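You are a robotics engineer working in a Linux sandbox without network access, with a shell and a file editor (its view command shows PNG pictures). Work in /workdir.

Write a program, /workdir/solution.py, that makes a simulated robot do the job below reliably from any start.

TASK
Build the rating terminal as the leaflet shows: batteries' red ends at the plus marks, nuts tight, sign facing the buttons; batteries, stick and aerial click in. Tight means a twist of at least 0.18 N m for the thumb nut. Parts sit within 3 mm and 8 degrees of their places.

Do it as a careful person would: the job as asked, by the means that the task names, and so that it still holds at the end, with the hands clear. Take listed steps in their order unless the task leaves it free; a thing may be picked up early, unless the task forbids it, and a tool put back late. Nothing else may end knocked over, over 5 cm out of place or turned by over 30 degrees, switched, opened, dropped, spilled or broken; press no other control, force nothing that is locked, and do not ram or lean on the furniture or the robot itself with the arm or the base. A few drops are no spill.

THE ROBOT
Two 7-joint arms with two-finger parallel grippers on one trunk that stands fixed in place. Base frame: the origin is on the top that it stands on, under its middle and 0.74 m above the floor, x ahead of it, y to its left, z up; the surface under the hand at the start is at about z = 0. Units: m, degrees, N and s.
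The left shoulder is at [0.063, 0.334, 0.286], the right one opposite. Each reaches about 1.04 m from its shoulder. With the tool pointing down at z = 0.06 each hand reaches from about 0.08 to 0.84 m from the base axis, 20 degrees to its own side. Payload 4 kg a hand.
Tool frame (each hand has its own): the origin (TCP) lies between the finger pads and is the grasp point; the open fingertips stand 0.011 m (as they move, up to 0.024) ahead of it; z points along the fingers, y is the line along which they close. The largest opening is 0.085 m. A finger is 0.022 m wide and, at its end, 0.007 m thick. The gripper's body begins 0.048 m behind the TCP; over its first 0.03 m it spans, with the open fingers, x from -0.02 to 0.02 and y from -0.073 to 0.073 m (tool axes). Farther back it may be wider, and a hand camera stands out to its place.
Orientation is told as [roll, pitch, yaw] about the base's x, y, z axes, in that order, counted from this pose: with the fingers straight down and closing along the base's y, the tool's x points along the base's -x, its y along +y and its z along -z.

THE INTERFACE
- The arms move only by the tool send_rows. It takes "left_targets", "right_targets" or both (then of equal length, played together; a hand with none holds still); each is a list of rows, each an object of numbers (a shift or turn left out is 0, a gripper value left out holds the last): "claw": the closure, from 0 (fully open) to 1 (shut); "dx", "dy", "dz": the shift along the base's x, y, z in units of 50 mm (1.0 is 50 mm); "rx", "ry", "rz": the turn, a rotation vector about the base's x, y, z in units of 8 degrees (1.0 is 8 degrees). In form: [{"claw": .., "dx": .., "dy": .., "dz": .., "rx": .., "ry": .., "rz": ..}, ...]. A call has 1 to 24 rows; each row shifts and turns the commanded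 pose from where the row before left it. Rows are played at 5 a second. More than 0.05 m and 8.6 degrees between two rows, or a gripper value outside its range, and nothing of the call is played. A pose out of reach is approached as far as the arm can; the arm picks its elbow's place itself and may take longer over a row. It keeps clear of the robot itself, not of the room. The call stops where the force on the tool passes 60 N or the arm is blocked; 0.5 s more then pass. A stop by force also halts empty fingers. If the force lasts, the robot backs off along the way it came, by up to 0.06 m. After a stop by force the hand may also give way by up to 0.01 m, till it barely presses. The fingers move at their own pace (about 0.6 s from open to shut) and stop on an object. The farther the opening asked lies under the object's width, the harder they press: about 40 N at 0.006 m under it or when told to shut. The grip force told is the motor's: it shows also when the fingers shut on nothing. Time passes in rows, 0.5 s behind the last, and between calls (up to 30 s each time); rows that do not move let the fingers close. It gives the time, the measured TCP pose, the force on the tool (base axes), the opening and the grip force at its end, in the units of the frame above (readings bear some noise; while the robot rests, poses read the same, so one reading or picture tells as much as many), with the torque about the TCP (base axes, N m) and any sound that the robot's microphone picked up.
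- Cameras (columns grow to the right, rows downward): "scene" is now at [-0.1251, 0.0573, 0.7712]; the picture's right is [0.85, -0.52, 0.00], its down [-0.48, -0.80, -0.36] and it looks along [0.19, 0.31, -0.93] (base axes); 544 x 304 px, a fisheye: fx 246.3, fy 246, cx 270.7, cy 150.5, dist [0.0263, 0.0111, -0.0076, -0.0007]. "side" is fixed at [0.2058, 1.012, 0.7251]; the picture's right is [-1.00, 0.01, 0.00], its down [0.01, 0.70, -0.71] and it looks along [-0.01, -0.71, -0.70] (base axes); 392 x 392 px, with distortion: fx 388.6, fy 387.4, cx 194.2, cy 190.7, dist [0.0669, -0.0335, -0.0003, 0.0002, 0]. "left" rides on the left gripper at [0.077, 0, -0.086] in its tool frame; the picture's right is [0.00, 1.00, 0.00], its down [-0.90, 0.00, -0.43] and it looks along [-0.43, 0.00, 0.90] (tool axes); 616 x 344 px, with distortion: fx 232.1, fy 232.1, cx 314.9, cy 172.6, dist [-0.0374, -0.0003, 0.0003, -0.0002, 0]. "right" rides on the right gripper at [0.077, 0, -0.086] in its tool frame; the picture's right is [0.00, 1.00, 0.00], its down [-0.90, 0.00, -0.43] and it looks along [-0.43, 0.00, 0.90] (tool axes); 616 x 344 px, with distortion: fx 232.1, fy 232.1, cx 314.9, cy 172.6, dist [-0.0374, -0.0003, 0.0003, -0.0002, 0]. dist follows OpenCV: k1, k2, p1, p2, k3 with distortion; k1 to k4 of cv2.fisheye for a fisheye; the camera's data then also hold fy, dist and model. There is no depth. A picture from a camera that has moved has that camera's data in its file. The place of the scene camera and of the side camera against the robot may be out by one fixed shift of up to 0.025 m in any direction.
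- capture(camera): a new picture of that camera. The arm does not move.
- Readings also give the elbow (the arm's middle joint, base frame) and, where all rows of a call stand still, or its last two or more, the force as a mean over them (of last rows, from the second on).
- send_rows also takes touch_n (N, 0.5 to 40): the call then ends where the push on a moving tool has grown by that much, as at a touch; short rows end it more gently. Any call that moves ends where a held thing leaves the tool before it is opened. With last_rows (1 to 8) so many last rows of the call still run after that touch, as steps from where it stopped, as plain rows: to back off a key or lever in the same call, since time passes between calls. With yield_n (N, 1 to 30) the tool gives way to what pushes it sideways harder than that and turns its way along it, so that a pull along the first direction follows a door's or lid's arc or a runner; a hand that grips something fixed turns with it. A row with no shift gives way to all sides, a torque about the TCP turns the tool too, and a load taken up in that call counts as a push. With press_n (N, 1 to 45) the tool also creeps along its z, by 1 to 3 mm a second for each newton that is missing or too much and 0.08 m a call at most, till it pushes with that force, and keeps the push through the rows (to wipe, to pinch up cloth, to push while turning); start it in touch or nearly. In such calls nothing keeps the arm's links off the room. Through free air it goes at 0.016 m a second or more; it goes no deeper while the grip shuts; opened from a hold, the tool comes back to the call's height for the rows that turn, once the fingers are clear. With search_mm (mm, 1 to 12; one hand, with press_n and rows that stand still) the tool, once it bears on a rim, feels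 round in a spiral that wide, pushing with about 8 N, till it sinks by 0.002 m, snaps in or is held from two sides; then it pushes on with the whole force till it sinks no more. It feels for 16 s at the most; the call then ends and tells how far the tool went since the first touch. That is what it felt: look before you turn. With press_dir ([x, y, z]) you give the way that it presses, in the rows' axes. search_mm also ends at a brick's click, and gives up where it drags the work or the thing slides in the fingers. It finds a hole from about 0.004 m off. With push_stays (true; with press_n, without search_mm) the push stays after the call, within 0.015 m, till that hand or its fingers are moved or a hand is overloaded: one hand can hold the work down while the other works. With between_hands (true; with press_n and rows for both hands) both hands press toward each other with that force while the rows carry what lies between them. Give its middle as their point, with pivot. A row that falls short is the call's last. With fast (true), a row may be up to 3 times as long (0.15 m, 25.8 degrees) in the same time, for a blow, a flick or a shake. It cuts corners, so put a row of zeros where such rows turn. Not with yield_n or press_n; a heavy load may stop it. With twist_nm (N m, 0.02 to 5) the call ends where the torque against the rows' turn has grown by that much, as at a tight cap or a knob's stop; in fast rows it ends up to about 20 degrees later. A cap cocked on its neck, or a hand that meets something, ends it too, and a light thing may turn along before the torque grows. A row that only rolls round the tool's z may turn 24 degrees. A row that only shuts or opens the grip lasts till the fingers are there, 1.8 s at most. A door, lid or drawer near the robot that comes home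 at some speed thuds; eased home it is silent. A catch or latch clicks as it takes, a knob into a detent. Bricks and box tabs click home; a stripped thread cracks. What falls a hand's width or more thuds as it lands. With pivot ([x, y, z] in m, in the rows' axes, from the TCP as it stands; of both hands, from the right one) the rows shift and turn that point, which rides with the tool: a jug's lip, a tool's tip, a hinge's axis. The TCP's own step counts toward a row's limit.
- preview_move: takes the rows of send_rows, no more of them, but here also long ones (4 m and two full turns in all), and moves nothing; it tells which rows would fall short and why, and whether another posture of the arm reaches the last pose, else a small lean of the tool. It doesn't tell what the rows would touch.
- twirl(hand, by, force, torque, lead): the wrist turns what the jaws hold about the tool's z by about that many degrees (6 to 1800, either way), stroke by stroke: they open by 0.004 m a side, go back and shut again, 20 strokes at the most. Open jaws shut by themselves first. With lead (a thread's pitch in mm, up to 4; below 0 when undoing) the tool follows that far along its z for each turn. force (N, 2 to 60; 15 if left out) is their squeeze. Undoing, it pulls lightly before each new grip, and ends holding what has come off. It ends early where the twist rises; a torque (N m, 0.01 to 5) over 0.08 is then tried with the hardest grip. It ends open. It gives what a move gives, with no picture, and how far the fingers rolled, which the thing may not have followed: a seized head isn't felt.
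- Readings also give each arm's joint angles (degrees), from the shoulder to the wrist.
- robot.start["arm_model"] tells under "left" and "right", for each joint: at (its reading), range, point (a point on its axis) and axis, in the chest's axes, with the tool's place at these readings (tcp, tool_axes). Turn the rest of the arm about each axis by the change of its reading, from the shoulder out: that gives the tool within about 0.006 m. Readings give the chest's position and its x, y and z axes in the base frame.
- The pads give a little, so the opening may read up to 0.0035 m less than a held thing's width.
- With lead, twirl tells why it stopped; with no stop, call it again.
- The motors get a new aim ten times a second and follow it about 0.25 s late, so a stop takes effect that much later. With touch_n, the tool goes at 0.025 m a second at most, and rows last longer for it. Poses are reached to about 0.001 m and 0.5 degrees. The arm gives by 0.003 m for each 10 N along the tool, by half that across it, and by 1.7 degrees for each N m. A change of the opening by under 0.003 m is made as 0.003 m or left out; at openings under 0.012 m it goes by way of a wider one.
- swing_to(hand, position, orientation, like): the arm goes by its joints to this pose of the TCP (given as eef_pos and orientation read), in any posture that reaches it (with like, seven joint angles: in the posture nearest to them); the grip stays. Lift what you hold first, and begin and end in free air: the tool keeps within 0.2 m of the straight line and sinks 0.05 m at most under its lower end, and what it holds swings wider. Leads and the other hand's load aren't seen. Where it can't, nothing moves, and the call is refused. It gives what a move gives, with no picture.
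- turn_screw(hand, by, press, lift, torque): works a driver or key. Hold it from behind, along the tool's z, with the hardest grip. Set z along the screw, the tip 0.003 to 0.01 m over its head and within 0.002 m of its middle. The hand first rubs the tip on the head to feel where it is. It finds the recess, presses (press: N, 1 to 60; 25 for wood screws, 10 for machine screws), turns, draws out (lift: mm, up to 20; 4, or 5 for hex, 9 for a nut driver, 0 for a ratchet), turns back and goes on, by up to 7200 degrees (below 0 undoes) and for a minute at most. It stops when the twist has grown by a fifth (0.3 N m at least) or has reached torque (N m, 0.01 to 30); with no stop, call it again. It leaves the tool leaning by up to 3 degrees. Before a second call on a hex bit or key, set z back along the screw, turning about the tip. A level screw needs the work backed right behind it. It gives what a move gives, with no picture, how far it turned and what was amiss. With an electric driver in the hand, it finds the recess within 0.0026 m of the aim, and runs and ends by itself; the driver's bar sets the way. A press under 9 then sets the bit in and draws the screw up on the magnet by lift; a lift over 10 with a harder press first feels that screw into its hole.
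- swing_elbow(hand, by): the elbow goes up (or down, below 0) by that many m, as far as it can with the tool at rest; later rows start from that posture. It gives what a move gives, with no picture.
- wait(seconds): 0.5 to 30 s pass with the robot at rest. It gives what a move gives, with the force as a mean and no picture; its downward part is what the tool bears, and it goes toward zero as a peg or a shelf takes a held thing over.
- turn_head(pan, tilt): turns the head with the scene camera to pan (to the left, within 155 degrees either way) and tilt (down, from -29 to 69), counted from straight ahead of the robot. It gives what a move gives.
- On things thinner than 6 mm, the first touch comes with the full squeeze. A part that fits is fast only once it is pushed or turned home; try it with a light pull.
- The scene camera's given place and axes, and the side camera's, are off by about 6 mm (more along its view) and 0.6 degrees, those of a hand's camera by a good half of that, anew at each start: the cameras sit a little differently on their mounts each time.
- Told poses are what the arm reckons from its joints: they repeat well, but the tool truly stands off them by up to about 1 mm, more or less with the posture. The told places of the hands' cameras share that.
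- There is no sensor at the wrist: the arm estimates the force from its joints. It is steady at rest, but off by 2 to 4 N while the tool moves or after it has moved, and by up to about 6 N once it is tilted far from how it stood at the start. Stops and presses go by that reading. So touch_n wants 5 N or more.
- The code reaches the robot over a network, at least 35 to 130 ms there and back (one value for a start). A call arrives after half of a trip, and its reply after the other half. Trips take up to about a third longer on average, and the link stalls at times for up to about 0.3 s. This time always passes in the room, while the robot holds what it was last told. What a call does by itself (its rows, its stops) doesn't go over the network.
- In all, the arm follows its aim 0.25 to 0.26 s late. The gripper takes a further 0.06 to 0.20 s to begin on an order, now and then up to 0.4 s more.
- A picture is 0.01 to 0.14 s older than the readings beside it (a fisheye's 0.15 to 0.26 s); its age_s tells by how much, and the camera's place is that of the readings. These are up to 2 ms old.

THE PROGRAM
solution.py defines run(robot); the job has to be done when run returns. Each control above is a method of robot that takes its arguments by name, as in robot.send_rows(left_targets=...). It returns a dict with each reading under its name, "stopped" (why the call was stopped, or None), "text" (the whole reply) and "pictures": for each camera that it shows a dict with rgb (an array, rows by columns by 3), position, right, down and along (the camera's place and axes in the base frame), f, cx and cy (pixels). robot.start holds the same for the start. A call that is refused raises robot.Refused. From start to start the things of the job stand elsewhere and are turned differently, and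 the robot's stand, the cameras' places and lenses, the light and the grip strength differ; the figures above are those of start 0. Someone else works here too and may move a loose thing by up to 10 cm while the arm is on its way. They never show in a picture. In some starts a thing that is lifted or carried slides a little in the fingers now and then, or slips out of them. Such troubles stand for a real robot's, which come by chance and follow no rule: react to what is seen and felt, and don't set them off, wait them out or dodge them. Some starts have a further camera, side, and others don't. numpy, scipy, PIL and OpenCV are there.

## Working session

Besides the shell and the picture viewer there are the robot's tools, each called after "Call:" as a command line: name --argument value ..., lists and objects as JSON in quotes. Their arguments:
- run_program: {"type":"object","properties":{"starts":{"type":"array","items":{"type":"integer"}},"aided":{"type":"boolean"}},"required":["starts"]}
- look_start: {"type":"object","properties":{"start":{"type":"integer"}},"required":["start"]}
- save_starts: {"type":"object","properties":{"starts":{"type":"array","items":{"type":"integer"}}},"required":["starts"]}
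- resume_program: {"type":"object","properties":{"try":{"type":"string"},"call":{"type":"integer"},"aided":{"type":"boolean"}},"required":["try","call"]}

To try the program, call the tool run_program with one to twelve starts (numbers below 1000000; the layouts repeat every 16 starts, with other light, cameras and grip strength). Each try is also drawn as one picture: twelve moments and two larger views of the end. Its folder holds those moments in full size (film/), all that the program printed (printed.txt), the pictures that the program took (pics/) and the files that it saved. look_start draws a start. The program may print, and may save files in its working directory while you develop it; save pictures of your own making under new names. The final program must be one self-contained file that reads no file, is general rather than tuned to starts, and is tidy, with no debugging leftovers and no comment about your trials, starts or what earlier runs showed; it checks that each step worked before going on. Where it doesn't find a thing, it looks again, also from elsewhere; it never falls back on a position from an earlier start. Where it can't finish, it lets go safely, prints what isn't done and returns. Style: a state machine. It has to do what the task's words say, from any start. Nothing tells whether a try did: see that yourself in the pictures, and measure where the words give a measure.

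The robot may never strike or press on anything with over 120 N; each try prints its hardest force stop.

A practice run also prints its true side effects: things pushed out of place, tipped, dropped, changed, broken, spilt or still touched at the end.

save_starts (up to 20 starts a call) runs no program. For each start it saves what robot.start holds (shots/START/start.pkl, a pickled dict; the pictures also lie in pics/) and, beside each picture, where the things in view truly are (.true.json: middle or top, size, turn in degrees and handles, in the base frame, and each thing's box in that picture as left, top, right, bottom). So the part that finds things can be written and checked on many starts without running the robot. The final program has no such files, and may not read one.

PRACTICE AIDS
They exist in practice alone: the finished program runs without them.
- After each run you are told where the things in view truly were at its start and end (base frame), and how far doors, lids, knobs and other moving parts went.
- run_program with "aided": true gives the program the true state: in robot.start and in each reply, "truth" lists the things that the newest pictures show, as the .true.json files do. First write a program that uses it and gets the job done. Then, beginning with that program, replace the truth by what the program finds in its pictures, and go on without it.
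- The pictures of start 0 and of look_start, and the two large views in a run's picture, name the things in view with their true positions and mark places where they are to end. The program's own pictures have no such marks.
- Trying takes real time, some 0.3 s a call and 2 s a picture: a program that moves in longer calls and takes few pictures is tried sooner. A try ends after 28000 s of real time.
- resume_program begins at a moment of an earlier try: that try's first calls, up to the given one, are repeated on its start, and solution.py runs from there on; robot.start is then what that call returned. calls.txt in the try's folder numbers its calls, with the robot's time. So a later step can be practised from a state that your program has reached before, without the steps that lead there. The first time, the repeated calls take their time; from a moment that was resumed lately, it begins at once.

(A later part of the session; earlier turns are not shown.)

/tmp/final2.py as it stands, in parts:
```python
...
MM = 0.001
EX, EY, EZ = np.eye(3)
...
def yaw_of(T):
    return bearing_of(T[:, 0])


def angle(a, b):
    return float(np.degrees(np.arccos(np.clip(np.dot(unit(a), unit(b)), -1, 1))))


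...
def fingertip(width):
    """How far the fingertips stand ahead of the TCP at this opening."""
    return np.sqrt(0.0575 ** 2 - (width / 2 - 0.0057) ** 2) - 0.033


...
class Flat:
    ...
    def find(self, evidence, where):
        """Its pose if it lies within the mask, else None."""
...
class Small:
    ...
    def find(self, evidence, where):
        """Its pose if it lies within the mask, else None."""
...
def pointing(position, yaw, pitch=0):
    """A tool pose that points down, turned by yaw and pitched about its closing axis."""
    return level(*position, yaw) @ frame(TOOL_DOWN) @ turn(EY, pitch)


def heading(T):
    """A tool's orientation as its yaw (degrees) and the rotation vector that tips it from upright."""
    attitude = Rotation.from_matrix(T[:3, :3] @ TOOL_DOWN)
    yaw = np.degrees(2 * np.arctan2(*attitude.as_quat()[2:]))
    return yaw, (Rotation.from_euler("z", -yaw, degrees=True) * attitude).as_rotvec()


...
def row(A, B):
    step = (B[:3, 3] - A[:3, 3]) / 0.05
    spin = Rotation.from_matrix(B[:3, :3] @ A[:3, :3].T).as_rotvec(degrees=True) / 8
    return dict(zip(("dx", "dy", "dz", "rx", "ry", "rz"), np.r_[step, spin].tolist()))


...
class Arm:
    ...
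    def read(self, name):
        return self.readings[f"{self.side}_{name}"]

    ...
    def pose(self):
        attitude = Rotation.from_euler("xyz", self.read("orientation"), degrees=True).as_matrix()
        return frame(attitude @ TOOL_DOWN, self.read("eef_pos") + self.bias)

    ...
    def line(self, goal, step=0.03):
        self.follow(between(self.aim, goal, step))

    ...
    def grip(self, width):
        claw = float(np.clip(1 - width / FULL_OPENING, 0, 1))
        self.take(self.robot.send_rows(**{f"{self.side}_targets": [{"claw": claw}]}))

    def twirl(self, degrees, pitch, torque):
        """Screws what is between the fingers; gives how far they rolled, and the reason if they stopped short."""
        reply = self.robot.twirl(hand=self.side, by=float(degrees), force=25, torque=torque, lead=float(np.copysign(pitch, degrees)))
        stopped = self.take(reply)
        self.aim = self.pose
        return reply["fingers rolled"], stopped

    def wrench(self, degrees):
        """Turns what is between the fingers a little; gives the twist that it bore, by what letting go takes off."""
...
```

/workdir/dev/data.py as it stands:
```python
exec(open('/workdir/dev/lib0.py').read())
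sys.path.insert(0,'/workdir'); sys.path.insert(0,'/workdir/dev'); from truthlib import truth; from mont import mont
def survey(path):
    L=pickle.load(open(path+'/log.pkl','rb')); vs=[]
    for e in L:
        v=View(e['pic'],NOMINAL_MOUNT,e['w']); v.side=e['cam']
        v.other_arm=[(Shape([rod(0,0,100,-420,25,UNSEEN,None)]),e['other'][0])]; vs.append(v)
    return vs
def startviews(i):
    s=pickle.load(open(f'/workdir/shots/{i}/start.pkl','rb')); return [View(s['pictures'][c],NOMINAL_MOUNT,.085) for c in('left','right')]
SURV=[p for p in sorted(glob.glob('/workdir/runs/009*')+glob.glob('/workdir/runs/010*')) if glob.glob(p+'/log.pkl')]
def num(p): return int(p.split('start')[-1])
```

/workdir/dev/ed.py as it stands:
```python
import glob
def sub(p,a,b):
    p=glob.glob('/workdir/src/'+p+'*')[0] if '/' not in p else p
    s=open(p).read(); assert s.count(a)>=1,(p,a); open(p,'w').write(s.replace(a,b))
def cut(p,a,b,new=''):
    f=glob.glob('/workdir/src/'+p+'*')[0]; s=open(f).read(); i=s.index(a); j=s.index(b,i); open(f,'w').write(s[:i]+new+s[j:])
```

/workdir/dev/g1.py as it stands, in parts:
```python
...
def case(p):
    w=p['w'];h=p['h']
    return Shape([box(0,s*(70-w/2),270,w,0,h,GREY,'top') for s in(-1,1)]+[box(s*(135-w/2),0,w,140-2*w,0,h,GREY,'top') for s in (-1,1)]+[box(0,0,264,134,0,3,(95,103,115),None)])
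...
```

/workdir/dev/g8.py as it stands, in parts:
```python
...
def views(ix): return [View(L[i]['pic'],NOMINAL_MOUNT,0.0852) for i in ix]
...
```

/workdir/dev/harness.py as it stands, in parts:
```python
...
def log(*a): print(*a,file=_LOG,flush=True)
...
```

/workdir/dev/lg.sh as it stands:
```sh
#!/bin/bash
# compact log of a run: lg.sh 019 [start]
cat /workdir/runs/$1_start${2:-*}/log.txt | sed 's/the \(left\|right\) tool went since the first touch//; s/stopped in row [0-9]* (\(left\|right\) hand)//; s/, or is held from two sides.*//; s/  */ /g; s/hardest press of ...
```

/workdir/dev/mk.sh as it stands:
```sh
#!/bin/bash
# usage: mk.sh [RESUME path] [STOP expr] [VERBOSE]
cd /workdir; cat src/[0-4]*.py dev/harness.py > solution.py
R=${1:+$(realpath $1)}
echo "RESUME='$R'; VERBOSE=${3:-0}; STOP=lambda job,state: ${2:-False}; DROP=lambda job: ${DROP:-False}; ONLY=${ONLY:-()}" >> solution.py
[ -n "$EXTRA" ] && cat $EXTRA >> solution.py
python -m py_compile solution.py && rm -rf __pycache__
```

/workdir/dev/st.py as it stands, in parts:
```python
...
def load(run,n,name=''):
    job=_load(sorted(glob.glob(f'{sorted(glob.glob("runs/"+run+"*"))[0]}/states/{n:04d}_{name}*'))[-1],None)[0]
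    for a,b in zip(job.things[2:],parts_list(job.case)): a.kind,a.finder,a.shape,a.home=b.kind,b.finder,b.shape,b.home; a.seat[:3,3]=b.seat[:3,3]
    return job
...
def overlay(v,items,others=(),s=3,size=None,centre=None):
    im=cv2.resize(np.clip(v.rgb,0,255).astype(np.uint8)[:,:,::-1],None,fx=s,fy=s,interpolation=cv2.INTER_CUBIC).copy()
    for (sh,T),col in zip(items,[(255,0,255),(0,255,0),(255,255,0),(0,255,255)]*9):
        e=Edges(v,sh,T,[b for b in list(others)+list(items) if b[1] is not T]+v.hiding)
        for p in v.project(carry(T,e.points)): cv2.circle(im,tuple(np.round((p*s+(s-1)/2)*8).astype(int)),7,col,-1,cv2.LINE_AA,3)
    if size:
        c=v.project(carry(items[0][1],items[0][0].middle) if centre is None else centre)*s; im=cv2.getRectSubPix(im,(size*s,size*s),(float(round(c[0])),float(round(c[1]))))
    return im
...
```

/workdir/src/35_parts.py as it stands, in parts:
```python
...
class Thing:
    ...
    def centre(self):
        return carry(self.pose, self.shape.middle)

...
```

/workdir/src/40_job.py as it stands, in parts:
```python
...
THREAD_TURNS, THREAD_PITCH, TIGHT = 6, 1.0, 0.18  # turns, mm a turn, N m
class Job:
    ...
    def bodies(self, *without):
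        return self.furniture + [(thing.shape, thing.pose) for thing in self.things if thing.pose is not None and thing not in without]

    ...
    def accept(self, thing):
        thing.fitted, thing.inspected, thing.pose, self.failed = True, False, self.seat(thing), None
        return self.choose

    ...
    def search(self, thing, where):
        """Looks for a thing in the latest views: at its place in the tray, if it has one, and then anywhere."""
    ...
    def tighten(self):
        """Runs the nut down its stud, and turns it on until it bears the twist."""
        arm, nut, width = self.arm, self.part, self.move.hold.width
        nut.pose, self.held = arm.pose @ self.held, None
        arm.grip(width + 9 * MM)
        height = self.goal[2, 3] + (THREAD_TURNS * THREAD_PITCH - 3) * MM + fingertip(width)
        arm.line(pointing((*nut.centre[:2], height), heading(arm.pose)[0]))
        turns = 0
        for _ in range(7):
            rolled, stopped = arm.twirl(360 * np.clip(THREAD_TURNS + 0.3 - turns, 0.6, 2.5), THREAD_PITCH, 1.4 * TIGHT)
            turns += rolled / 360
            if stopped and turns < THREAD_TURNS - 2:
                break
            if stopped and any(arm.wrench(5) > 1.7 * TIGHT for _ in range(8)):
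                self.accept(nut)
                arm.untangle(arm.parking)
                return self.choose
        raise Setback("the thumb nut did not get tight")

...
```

```bash
cd /workdir; grep -A14 "^\[514 " runs/063_start161/log.txt | cut -c1-330; python - <<'E'
exec(open('/workdir/dev/st.py').read())
for n,name in ((514,'insert'),(519,'tighten'),(688,'recover'),(701,'pick'),(732,'insert'),(735,'tighten')):
    job=load('063_start161',n,name); print(n,name,'goal',job.goal[:3,3]*1e3,'tcp',job.arm.pose[:3,3]*1e3,'held',None if job.held is None else ((job.arm.pose@job.held)[:3,3]*1e3,angle((job.arm.pose@job.held)[:3,2],EZ)),'case',job.case.pose[:2,3]*1e3,yaw_of(job.case.pose))
E
grep capture runs/063_start161/calls.txt | awk '$1>500 && $1<750{printf "%s ",$1}'
```

```text
[514 t=816.5] insert   short 12.8
   #515 818.3 r 12 {'touch_n': 6} z 70.5 F [1.4, -0.2, 0.8] w 0.0255 32.6 stopped in row 6 (right hand): TOUCH
   #516 819.5 r 3 {'press_n': 7} z 70.5 F [0.6, -2.4, 8.0] w 0.0255 32.4
   #517 836.5 r 3 {'press_n': 10, 'search_mm': 3.5} z 65.7 F [-0.9, -2.0, 12.7] w 0.0255 32.9 the right tool went since the first touch: [-0.0083, -0.0043, -0.0006]
[519 t=838.1] tighten   short 4.8
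0.02 -0.07    #522 twirl 900 z 0.0682 fingers rolled: 900.0 strokes: 6 [83.2, 46.0, 30.7, 90.3, -29.2, 51.7, -148.3]
   #523 twirl 900 z 0.0687 fingers rolled: 750.0 strokes: 5 [88.0, 47.7, 38.7, 91.0, -35.7, 53.5, -173.8]
   #524 twirl 618 z 0.0722 fingers rolled: 501.0 strokes: 4 stopped: the grip shut on nothing [74.9, 42.9, 15.5, 90.9, -14.9, 46.8, -99.4]
-0.03 -0.01 0.0 0.0 -0.01 -0.06 -0.06 -0.05 -0.06 0.06 0.06 0.06 0.05 0.06 0.06 0.07 0.07 -0.04 -0.04 -0.03 -0.03 -0.11 -0.11 -0.11 -0.11 -0.19 -0.18 -0.18 -0.19 0.05 0.06 0.06    #557 twirl 216 z 0.0723 fingers rolled: 0.0 strokes: 0 stopped: the jaws are shut, and hold nothing [81.2, 44.1, 26.1, 91.4, -24.5, 48.7, -131.6]
0.05 -0.1 -0.08 -0.09 -0.09 -0.06 -0.07 -0.06 -0.06 -0.13 -0.12 -0.12 -0.12 0.06 0.07 0.07 0.07 -0.04 -0.05 -0.04 -0.04 0.07 0.06 0.09 0.08 0.08 0.08 0.07 0.07 0.09 0.09 0.09    #590 twirl 216 z 0.0726 fingers rolled: 0.0 strokes: 0 stopped: the jaws are shut, and hold nothing [87.1, 46.2, 36.4, 91.9, -33.6, 51.5, -164.6]
0.08 0.02 0.0 -0.01 -0.01 0.01 0.01 0.01 0.01 -0.03 -0.02 -0.01 -0.02 0.01 0.1 0.12 0.1 -0.08 0.03 0.03 0.03 -0.01 0.01 0.0 0.0 0.05 0.05 0.06 0.04    #620 1100.6 r 1 {} z 73.0 F [1.0, 1.7, 2.3] w 0.0 27.0 right hand out of reach, approached as far as the arm can: row 1 (row 1: the arm would meet the robot's body; short by 0.0 m
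-0.02 -0.02    #623 twirl 216 z 0.073 fingers rolled: 0.0 strokes: 0 stopped: the jaws are shut, and hold nothing [104.5, 70.6, 84.7, 92.1, -71.9, 83.8, -175.6]
-0.03    #625 1105.9 r 1 {} z 73.0 F [1.4, 1.4, 2.1] w 0.0 25.9 right hand out of reach, approached as far as the arm can: row 1 (row 1: the arm would meet the robot's body; short by 0.0 m and 5.0 degrees)
-0.02 -0.02 -0.01    #629 1109.1 r 1 {} z 73.0 F [1.4, 1.4, 2.1] w 0.0 26.4 right hand out of reach, approached as far as the arm can: row 1 (row 1: the arm would meet the robot's body; short by 0.0 m and 5.0 degrees)
-0.02 -0.02 -0.02    #633 1112.3 r 1 {} z 73.0 F [1.4, 1.3, 2.0] w 0.0 26.8 right hand out of reach, approached as far as the arm can: row 1 (row 1: the arm would meet the robot's body; short by 0.0 m and 5.0 degrees)
514 insert goal [282.56 149.12  40.93] tcp [282.85 149.58  72.85] held (array([282.84, 148.8 ,  53.75]), 0.3179981161123492) case [251.91 263.55] -92.61748314774592
519 tighten goal [282.56 149.12  40.93] tcp [274.45 146.68  64.85] held (array([274.51, 145.99,  45.75]), 0.35770874893110854) case [251.91 263.55] -92.61748314774592
688 recover goal [282.56 149.12  40.93] tcp [273.85 145.68  72.15] held None case [251.91 263.55] -92.61748314774592
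701 pick goal [282.56 149.12  40.93] tcp [274.4  145.85 120.26] held None case [247.95 260.48] -94.87305620946871
732 insert goal [274.85 144.32  41.39] tcp [276.49 145.04  73.16] held (array([275.19, 144.54,  54.2 ]), 0.7711389089690313) case [248.31 259.69] -94.6713412571673
735 tighten goal [274.85 144.32  41.39] tcp [276.79 145.34  67.16] held (array([275.49, 144.84,  48.2 ]), 0.7711389089690313) case [248.31 259.69] -94.6713412571673
503 506 509 512 695 698 701 714 722 727 730 743 746 749 
```

```bash
cd /workdir; python - <<'E'
exec(open('dev/ed.py').read())
cut('40','''        arm.grip(width + 9 * MM)
        height = self.goal''','''                self.accept(nut)''','''        turns, lowest = 0, self.goal[2, 3] - 3 * MM + fingertip(width)
        for _ in range(7):
            arm.grip(width + 9 * MM)
            height = lowest + max(THREAD_TURNS - turns, 0) * THREAD_PITCH * MM  # the hand creeps up with each new grip
            arm.line(pointing((*nut.centre[:2], height), heading(arm.pose)[0]))
            rolled, stopped = arm.twirl(360 * np.clip(THREAD_TURNS + 0.3 - turns, 0.6, 2.5), THREAD_PITCH, 1.4 * TIGHT)
            turns += rolled / 360
            if stopped and turns < THREAD_TURNS - 2:
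                break
            if stopped and arm.width > width and any(arm.wrench(5) > 1.7 * TIGHT for _ in range(8)):
''')
E
sed -n '/def tighten/,/def let_go/p' src/40_job.py; W=210 bash dev/lg.sh 063 157 | grep -v "swing" | awk '/^\[5[0-9][0-9] .*approach thumb nut/{p=1} /^\[7[0-9][0-9]/{p=0} p' | grep -v "fit#" | head -70
```

```text
    def tighten(self):
        """Runs the nut down its stud, and turns it on until it bears the twist."""
        arm, nut, width = self.arm, self.part, self.move.hold.width
        nut.pose, self.held = arm.pose @ self.held, None
        turns, lowest = 0, self.goal[2, 3] - 3 * MM + fingertip(width)
        for _ in range(7):
            arm.grip(width + 9 * MM)
            height = lowest + max(THREAD_TURNS - turns, 0) * THREAD_PITCH * MM  # the hand creeps up with each new grip
            arm.line(pointing((*nut.centre[:2], height), heading(arm.pose)[0]))
            rolled, stopped = arm.twirl(360 * np.clip(THREAD_TURNS + 0.3 - turns, 0.6, 2.5), THREAD_PITCH, 1.4 * TIGHT)
            turns += rolled / 360
            if stopped and turns < THREAD_TURNS - 2:
                break
            if stopped and arm.width > width and any(arm.wrench(5) > 1.7 * TIGHT for _ in range(8)):
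                self.accept(nut)
                arm.untangle(arm.parking)
                return self.choose
        raise Setback("the thumb nut did not get tight")

    def let_go(self, opening):
[522 t=838.0] approach thumb nut 
 cpu 7
[529 t=846.9] pick [347.37 85.5 12.84] tip90 
 move left STAGE [408. 340. 12.8] cost 2.6 tilt 0,0 open 38,38 [ 0.35 20.38 -1.66 0. ]
 #535 857.5 l 1  z 30.2 F [-0.4, -0.8, 0.5] w 0.0239 45.8
[541 t=867.9] set_down 
 #544 873.1 l 24 touch_n: 6 z 30.2 F [1.1, 0.5, 1.0] w 0.0239 45.1 : TOUCH
 #545 874.1 l 2 press_n: 5 z 30.2 F [0.2, 0.5, 5.8] w 0.0239 45.8
[548 t=878.0] approach thumb nut 
 noway right 13 ways [0.39 0.26 0.13] 180 -> [0.39 0.34 0.08] 180 [ 0.6 58.6 -110.99 54.61 0.68 65.88 -102.57 49.88] [ 79. 55. -0. 71. 55. 59. -111.]
 !! SETBACK the right arm has no way there
[562 t=892.1] recover 
[565 t=901.8] examine 
[571 t=909.6] approach thumb nut 
 cpu 5
[581 t=926.4] pick [406.48 339.47 12.82] tip89 
 move right STAGE [432. 136. 7.] cost 15.1 tilt 44,45 open 38,38 [ 0.56 56.5 -46.62 57.96]
 !! SETBACK it found no way there; nothing moved
[583 t=931.7] recover 
[584 t=933.2] find_case 
[594 t=944.1] approach thumb nut 
 #603 preview(11) (row 6: the arm would meet the other arm; short by 0.032 m and 0.0 degrees; no clear postu [83.0, 54.2, 7.5, 71.7, 48.0, 54.9, -106.9]
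 noway right 13 ways [0.39 0.26 0.13] 181 -> [0.39 0.34 0.08] 181 [ 0.6 57.55 -110.53 54.39 0.67 64.63 -102.28 49.71] [ 83. 54. 8. 72. 48. 55. -107.]
 !! SETBACK the right arm has no way there
[604 t=953.2] recover 
[607 t=963.0] examine 
[613 t=970.1] approach thumb nut 
 noway right 13 ways [0.39 0.26 0.13] 181 -> [0.39 0.34 0.08] 181 [ 0.6 57.99 -111.89 55.71 0.67 65.19 -103.48 51.02] [ 81. 54. 3. 72. 53. 57. -110.]
 !! SETBACK the right arm has no way there
[626 t=987.6] recover 
[629 t=997.4] examine 
[635 t=1005.0] approach thumb nut 
 cpu 7
[645 t=1016.9] pick [407.56 340.01 12.91] tip91 
 move left STAGE [432. 136. 12.8] cost 4.1 tilt 15,15 open 26,26 [ 0.38 22.33 -75.13 39.31]
 #651 1030.1 l 1  z 31.8 F [1.4, 1.0, 0.6] w 0.014 45.4
[657 t=1038.2] set_down 
 #660 1043.3 l 24 touch_n: 6 z 33.0 F [-0.8, 0.1, 0.6] w 0.014 45.8 : TOUCH
 #661 1044.3 l 2 press_n: 5 z 33.0 F [-2.2, 1.2, 5.9] w 0.014 46.1
[665 t=1048.8] approach thumb nut 
[673 t=1061.2] pick [492.98 4.85 12.82] tip89 
 move right STAGE [492. 4. 7.] cost 10.8 tilt 44,45 open 38,38 [ 0.62 77.89 41.84 39.08]
 #682 1072.6 r 1  z 26.5 F [-0.4, -1.2, 1.7] w 0.0239 46.3
[692 t=1089.4] set_down 
 #695 1094.7 r 24 touch_n: 6 z 27.9 F [-0.6, -0.8, 0.4] w 0.0239 45.3 : TOUCH
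 #696 1095.6 r 2 press_n: 5 z 27.9 F [-2.0, -1.9, 6.0] w 0.0239 45.4
```

```bash
cd /workdir; bash dev/mk.sh runs/063_start161/states/0519_tighten.pkl "job.parts[11].fitted or job.parts[11].tries>3"
```

```text
(no output)
```

Call:
resume_program --try "063_start161" --call 519

```text
start 161: the program ran to its end; ended at 1049 s after 27 calls; force stops 0; side effects: none; picture: runs/064_start161/film.png
truly, at the start (base frame, m): terminal case middle [0.245, 0.266, 0.022], turned -88.0 degrees; switch board middle [0.308, 0.558, 0.02], turned -116.0 degrees; face plate middle [0.203, 0.642, 0.024], turned -112.0 degrees; one-star button middle [0.083, -0.002, 0.015], turned 107.0 degrees; two-star button middle [0.226, 0.083, 0.02], turned -93.0 degrees; three-star button middle [0.101, -0.161, 0.015], turned -85.0 degrees; four-star button middle [0.224, 0.034, 0.02], turned -93.0 degrees; five-star button middle [0.222, -0.016, 0.02], turned -93.0 degrees; counter sign middle [0.386, -0.024, 0.05], turned -93.0 degrees; battery middle [0.122, 0.116, 0.007], turned -52.0 degrees; battery middle [0.455, -0.046, 0.007], turned 30.0 degrees; battery middle [0.345, 0.069, 0.019], turned -97.0 degrees; thumb nut middle [0.296, 0.056, 0.019], turned -142.0 degrees; thumb nut middle [0.232, -0.11, 0.019], turned -101.0 degrees; memory stick middle [0.38, 0.066, 0.025], turned -93.0 degrees; aerial middle [0.372, -0.113, 0.052], turned -93.0 degrees
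truly, at the end (base frame, m): terminal case middle [0.247, 0.261, 0.022], turned -95.0 degrees; switch board middle [0.213, 0.264, 0.018], turned -94.0 degrees; face plate middle [0.247, 0.26, 0.04], turned -95.0 degrees; one-star button middle [0.22, 0.348, 0.032], turned 57.0 degrees; two-star button middle [0.216, 0.306, 0.032], turned -82.0 degrees; three-star button middle [0.213, 0.264, 0.032], turned 136.0 degrees; four-star button middle [0.21, 0.222, 0.032], turned -82.0 degrees; five-star button middle [0.207, 0.18, 0.032], turned -82.0 degrees; counter sign middle [0.386, -0.024, 0.05], turned -93.0 degrees; battery middle [0.278, 0.191, 0.019], turned -95.0 degrees; battery middle [0.283, 0.258, 0.019], turned -96.0 degrees; battery middle [0.288, 0.325, 0.019], turned -95.0 degrees; thumb nut middle [0.274, 0.145, 0.041], turned 170.0 degrees; thumb nut middle [0.292, 0.371, 0.041], turned -128.0 degrees; memory stick middle [0.38, 0.066, 0.025], turned -93.0 degrees; aerial middle [0.372, -0.113, 0.052], turned -93.0 degrees
fitted 12 time 1049.1
```

```bash
cd /workdir; W=200 bash dev/lg.sh 064 | head -30;  W=190 bash dev/lg.sh 063 152 | grep -v "swing" | awk '/approach sign/{p=1} p' | head -75
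```

```text
[519 t=838.1] tighten short 5.0
-0.03 -0.06 #522 twirl 900 z 0.0679 fingers rolled: 900.0 strokes: 6 [85.0, 46.8, 33.1, 89.9, -30.2, 52.7, -148.1]
0.06 -0.11 #525 twirl 900 z 0.0674 fingers rolled: 750.0 strokes: 5 [88.8, 48.3, 39.6, 90.6, -35.8, 54.0, -173.8]
0.09 -0.06 #528 twirl 618 z 0.0642 fingers rolled: 512.0 strokes: 5 stopped: the twist at the wrist rose to the torque asked for [77.0, 44.6, 19.9, 90.2, -19.8, 48.4, -109.7]
0.02 0.21 -0.09 -0.09 0.09 0.42 0.05 0.01 0.01 0.3 0.05 0.03 0.19 0.52 0.14 0.01 -0.19 #546 swing r [ 0. 10. 0. 100. 0. 70. 0.] [ 11. 3. 4. -13. -1. 10. 4.] [-0.2 0.2 -0.1]
[638 t=1168.6] approach sign 
[647 t=1176.8] pick [ 396.03 -114.56 50.38] tip1 
 move right seat cost 0.1 tilt 1,0 open 16,16 [ 0.56 55.34 20.14 0. ]
 #653 1184.2 r 1  z 89.2 F [0.2, 0.2, 0.7] w 0.004 26.2
 fit#654 held q=0.73 d [1.3 0.1 0.1] [-0.3 0.2 -0. ]
 fit#657 held q=0.93 d [0.1 0.1 0.1] [-0.2 0.3 -0.1]
 fit#660 held q=0.93 d [-0.2 -0. -0.1] [ 0.3 -0.3 0. ]
 fit#660 guide q=0.98 d [-0.6 0.5 -0. ] [-0.1 -0.1 -0.1]
 #662 1192.2 r 4 touch_n: 9 z 135.2 F [0.3, 0.1, 0.3] w 0.004 26.2
 fit#663 guide q=0.98 d [ 0.1 0.1 -0.1] [-0.1 -0.1 -0. ]
 #665 1194.1 r 2 touch_n: 9 z 129.5 F [-0.2, -0.1, 0.6] w 0.004 25.8
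[665 t=1194.1] insert short 17.5
 #666 1195.9 r 14 touch_n: 6 z 126.3 F [-0.1, -0.5, 0.3] w 0.004 26.0 : TOUCH
 #667 1197.0 r 3 press_n: 7 z 126.4 F [-0.6, -0.6, 6.0] w 0.004 26.0
 #668 1213.8 r 3 press_n: 10, search_mm: 3.5 z 117.9 F [-0.1, -0.2, 6.9] w 0.004 26.3 : [-0.0006, 0.0046, -0.0084]
[669 t=1214.5] release short 6.0
 fit#673 guide q=0.98 d [ 0. -0.4 -0. ] [-0. 0.1 0. ]
 fit#673 seat q=0.88 d [-0.4 0.2 0.4] [-0.1 0. -0.3]
 fit#673 seat q=0.86 d [-1.7 0.9 -0.2] [-0.5 -1.5 -0.3]
 fit#673 seat q=0.88 d [0.9 0.1 0.4] [ 0. 1.6 -0.3]
 fit#673 seat q=0.85 d [-3. 1.3 -0.2] [-0.7 -3. -0.4]
 fit#673 seat q=0.87 d [ 2.5 0.6 -0.2] [-0.2 2.9 -0.3]
 fit#679 guide q=0.88 d [-0.2 0. -0.2] [-0.1 0.1 -0. ]
 fit#679 seat q=0.81 d [-0.5 -0.9 1.3] [-12.8 1.4 -0.2]
 fit#679 seat q=0.82 d [-0.9 -0.1 3.6] [-12.9 1.5 -0.1]
 fit#679 seat q=0.83 d [-0.2 -0.2 3.7] [-12.8 1.7 -0.5]
 fit#679 seat q=0.72 d [-2. -0.5 3.2] [-11.7 0.1 1. ]
 fit#679 seat q=0.71 d [ 0.1 -0.6 1. ] [-12.6 1.5 -0.7]
 !! SETBACK the sign is not in its place
 cpu 14
[679 t=1224.0] recover 
[679 t=1224.0] approach sign 
 fit#697 guide q=0.86 d [ 0.2 0.7 -0.1] [-0. 0. -0.]
 cpu 27
[697 t=1266.6] pick [284.6 157.84 72.19] tip176 
 move left STAGE [402.75 132.48 35. ] cost 10.4 tilt 47,45 open 16,16 [ 0.45 57.36 -157.82 47.76]
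 !! SETBACK the left arm fell short
[701 t=1281.8] recover 
[705 t=1288.4] examine 
 cpu 14
[712 t=1301.0] approach sign 
 fit#730 guide q=0.91 d [-0.3 -0.1 -0.2] [0.1 0. 0.1]
 cpu 25
[730 t=1353.3] pick [291.41 161.04 84.94] tip89 
 move left STAGE [339.52 345.25 35. ] cost 2.5 tilt 1,0 open 16,16 [ 0.31 22.5 25.14 0. ]
 #736 1371.7 l 1  z 118.6 F [-3.2, -2.5, 2.4] w 0.004 26.3
 fit#737 held q=0.78 d [-3.5 -0.2 -0.1] [-0.1 0.3 0.1]
 fit#745 held q=0.74 d [ 0.4 -0.4 0.3] [-0.7 -0.2 1.3]
[747 t=1383.8] set_down 
 fit#748 held q=0.86 d [-0.6 0.3 -0.3] [ 1. 0.7 -1. ]
 #750 1388.1 l 24 touch_n: 6 z 82.5 F [-2.5, -0.8, 1.5] w 0.004 26.1 : TOUCH
 #751 1389.0 l 2 press_n: 5 z 82.5 F [-2.8, -0.8, 4.0] w 0.004 26.0
[754 t=1392.9] approach sign 
 cpu 10
[775 t=1423.0] pick [433.16 299.92 2. ] tip90 
 move right STAGE [365.25 120.48 12. ] cost 4.4 tilt 25,25 open 82,82 [ 0.59 65.69 43.57 22.6 ]
 noway right 0 ways [0.39 0.3 0.07] 181 -> [0.43 0.3 0.07] 1 [ 0.63 58.54 -109.87 54.31 0.68 61.47 101.23 26.39] [ 81. 63. 4. 62. 51. 57. -108.]
 !! SETBACK the right arm has no way there
[776 t=1430.0] recover 
[779 t=1442.6] examine 
 cpu 8
[785 t=1450.2] approach sign 
 cpu 32
[829 t=1529.0] pick [433.91 300.34 2. ] tip90 
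 move left STAGE [365.25 120.48 12. ] cost 5.3 tilt 0,0 open 82,82 [ 0.39 24.96 -24.38 0. ]
 #837 1554.2 l 12 touch_n: 6 z 12.2 F [-1.3, -1.6, 0.3] w 0.082 0.5 : TOUCH
 #839 1556.4 l 1  z 16.6 F [-1.0, -0.9, 1.1] w 0.07 29.3
 fit#840 held q=0.91 d [ 0.1 0. -0. ] [ 0.1 0.3 -0. ]
 fit#843 held q=0.72 d [-0.6 0. -0.3] [-0.1 1.2 -0.1]
[845 t=1564.5] set_down 
 fit#846 held q=0.85 d [-0.3 -0. 0.2] [0. 0.2 0.1]
 #848 1570.7 l 24 touch_n: 6 z 17.3 F [-2.2, -3.7, 1.0] w 0.07 30.0 : TOUCH
 #849 1571.6 l 2 press_n: 5 z 17.0 F [-0.6, -3.9, 5.5] w 0.07 29.9
[852 t=1575.4] approach sign 
 cpu 4
```

```bash
cd /workdir; cat > /tmp/v2.py <<'E'
exec(open('/workdir/dev/st.py').read())
ims=[]
for n,name in ((679,'recover'),(697,'pick'),(730,'pick')):
    job=load('063_start152',n,name); t=job.part; row=[]
    for v in job.views[:3]:
        row.append(overlay(v,[(t.shape,t.pose)],job.bodies(t),s=2,size=200))
    row+=[row[0]*0]*(3-len(row)); ims.append(np.hstack(row))
cv2.imwrite('/tmp/t.png',np.vstack(ims))
E
python /tmp/v2.py
```

```text
(no output)
```

View /tmp/t.png

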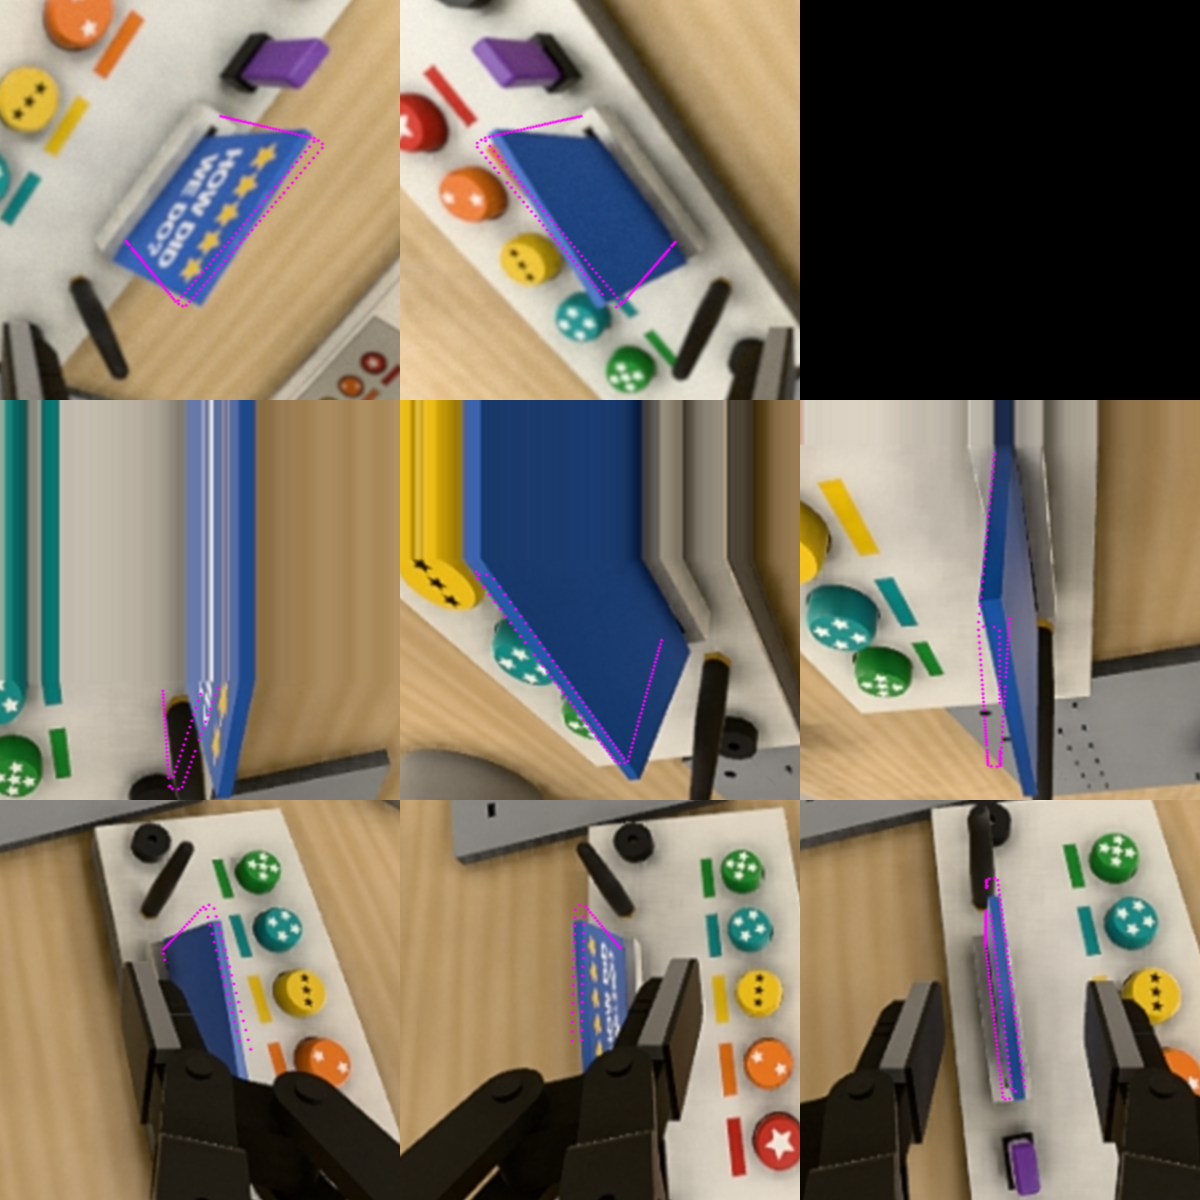

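```bash
cd /workdir; python - <<'E'
import glob,re
for d in sorted(glob.glob('runs/04[67]_*')+glob.glob('runs/054_*')+glob.glob('runs/063_*')):
    s=open(d+'/log.txt').read(); i=s.find('approach sign')
    if i<0: continue
    out=[]
    for m in re.finditer(r'\] insert\s+short ([-\d.]+)(.*?)(\] release\s+short ([-\d.]+)|SETBACK[^\n]*)',s[i:],re.S):
        w=re.search(r'first touch: (\[[^\]]*\])',m[2]); nxt=s[i+m.end():i+m.end()+1800]
        ok='NOTINPLACE' if 'not in its place' in nxt.split('] approach')[0] else ''
        out.append(f"{m[4] or m[3][8:]} {[round(1e3*x,1) for x in eval(w[1])] if w else ''} {ok}")
    print(d[-3:],' | '.join(out),end=' ;; ')
E
```

```text
100 0.0 [-2.7, 1.3, -13.5] NOTINPLACE | 1.3   ;; 102 0.1   ;; 103 1.6   ;; t88 0.3   ;; t89 2.6 [0.5, -1.2, -13.7] NOTINPLACE | 1.2   ;; t92 0.5 [0.6, 0.3, -13.2]  ;; t95 0.2 [-0.2, -0.4, -0.5]  ;; t96 0.9   ;; t97 the sign did not go in [1.3, 2.4, -0.7]  | 1.0   ;; t98 7.4   ;; t99 0.9   ;; 101 0.8 [-0.4, 0.5, -0.1]  ;; 104 -1.6 [-1.1, 0.8, -12.8]  ;; 105 -0.2   ;; 106 0.4   ;; 107 0.3  NOTINPLACE ;; 108 -0.0   ;; 109 -1.2 [-1.8, -0.9, -12.7]  ;; 110 0.9 [-1.6, 0.2, -12.8]  ;; 111 -0.7   ;; 116 -0.7   ;; 122 0.0   ;; 124 0.9   ;; 127 0.8   ;; 128 0.8   ;; 129 0.8   ;; 130 0.6 [0.0, 0.1, -13.2]  ;; 131 the sign did not go in [-0.6, 0.1, -1.2]  | the sign did not go in [0.4, 0.1, -1.5]  | the sign did not go in [0.0, 0.3, -1.3]  | -0.3   ;; 132 -0.1   ;; 133 0.1   ;; 134 0.9   ;; 135 0.5   ;; 136 0.2   ;; 137 0.6   ;; 138 1.2   ;; 151 0.8   ;; 152 6.0 [-0.6, 4.6, -8.4] NOTINPLACE | -0.1   ;; 153 5.3 [-0.6, -0.5, -12.8]  ;; 154 0.1   ;; 155 0.0 [2.3, -0.5, -0.5]  ;; 156 0.1   ;; 157 0.6   ;; 158 0.7   ;; 159 0.5 [-1.9, 0.9, -13.3]  ;; 160 0.5   ;; 161 0.8   ;; 162 -1.2   ;; 
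```

```bash
cd /workdir; python - <<'E'
import glob,re,collections
R=collections.defaultdict(list)
for d in sorted(glob.glob('runs/04[67]_*')+glob.glob('runs/054_*')+glob.glob('runs/063_*')):
    part='';w=None
    for l in open(d+'/log.txt'):
        m=re.match(r'\[(\d+) t=([\d.]+)\] (\w+) ?(.*)',l)
        if m and m[3] in('approach','seek'): part=m[4].split()[-1]
        if m and m[3]=='insert': w=None
        k=re.search(r'first touch: (\[[^\]]*\])',l)
        if k: w=round(eval(k[1])[2]*1e3,1)
        if m and m[3]=='release': R[part].append((float(m[4].split()[1]),w,d[-3:]))
for p,v in R.items(): print(p,len(v),[x for x in sorted(v,key=lambda x:-x[0]) if x[0]>2.4][:12])
E
```

```text
battery 144 [(5.4, None, '132'), (4.1, None, '153')]
board 47 []
button 236 [(4.0, -7.0, '109'), (3.3, None, '106')]
plate 47 []
stick 47 [(2.6, -2.1, '162')]
aerial 47 []
sign 50 [(7.4, None, 't98'), (6.0, -8.4, '152'), (5.3, -12.8, '153'), (2.6, -13.7, 't89')]
```

```bash
cd /workdir; ls; wc -l src/*.py; grep -n "entered" src/*.py
```

```text
dev
keep
pics
runs
shots
solution.py
src
start0
truthlib.py
v
    16 src/00_head.py
   337 src/10_geometry.py
   127 src/15_models.py
   301 src/20_vision.py
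   386 src/25_finding.py
   358 src/30_arm.py
   273 src/35_parts.py
   760 src/40_job.py
  2558 total
src/35_parts.py:23:    entered: float = 3.5 * MM  # it has found its way in when it stands less than this above its seat
src/40_job.py:575:        if self.short() > kind.entered - 1.5 * MM:
src/40_job.py:578:        if (rim > kind.entered or (kind.clicks and self.misfits)) and kind is not BATTERY_KIND:
src/40_job.py:583:        highest = np.clip(rim - 3 * MM, kind.entered, kind.entered + 3 * MM)
```

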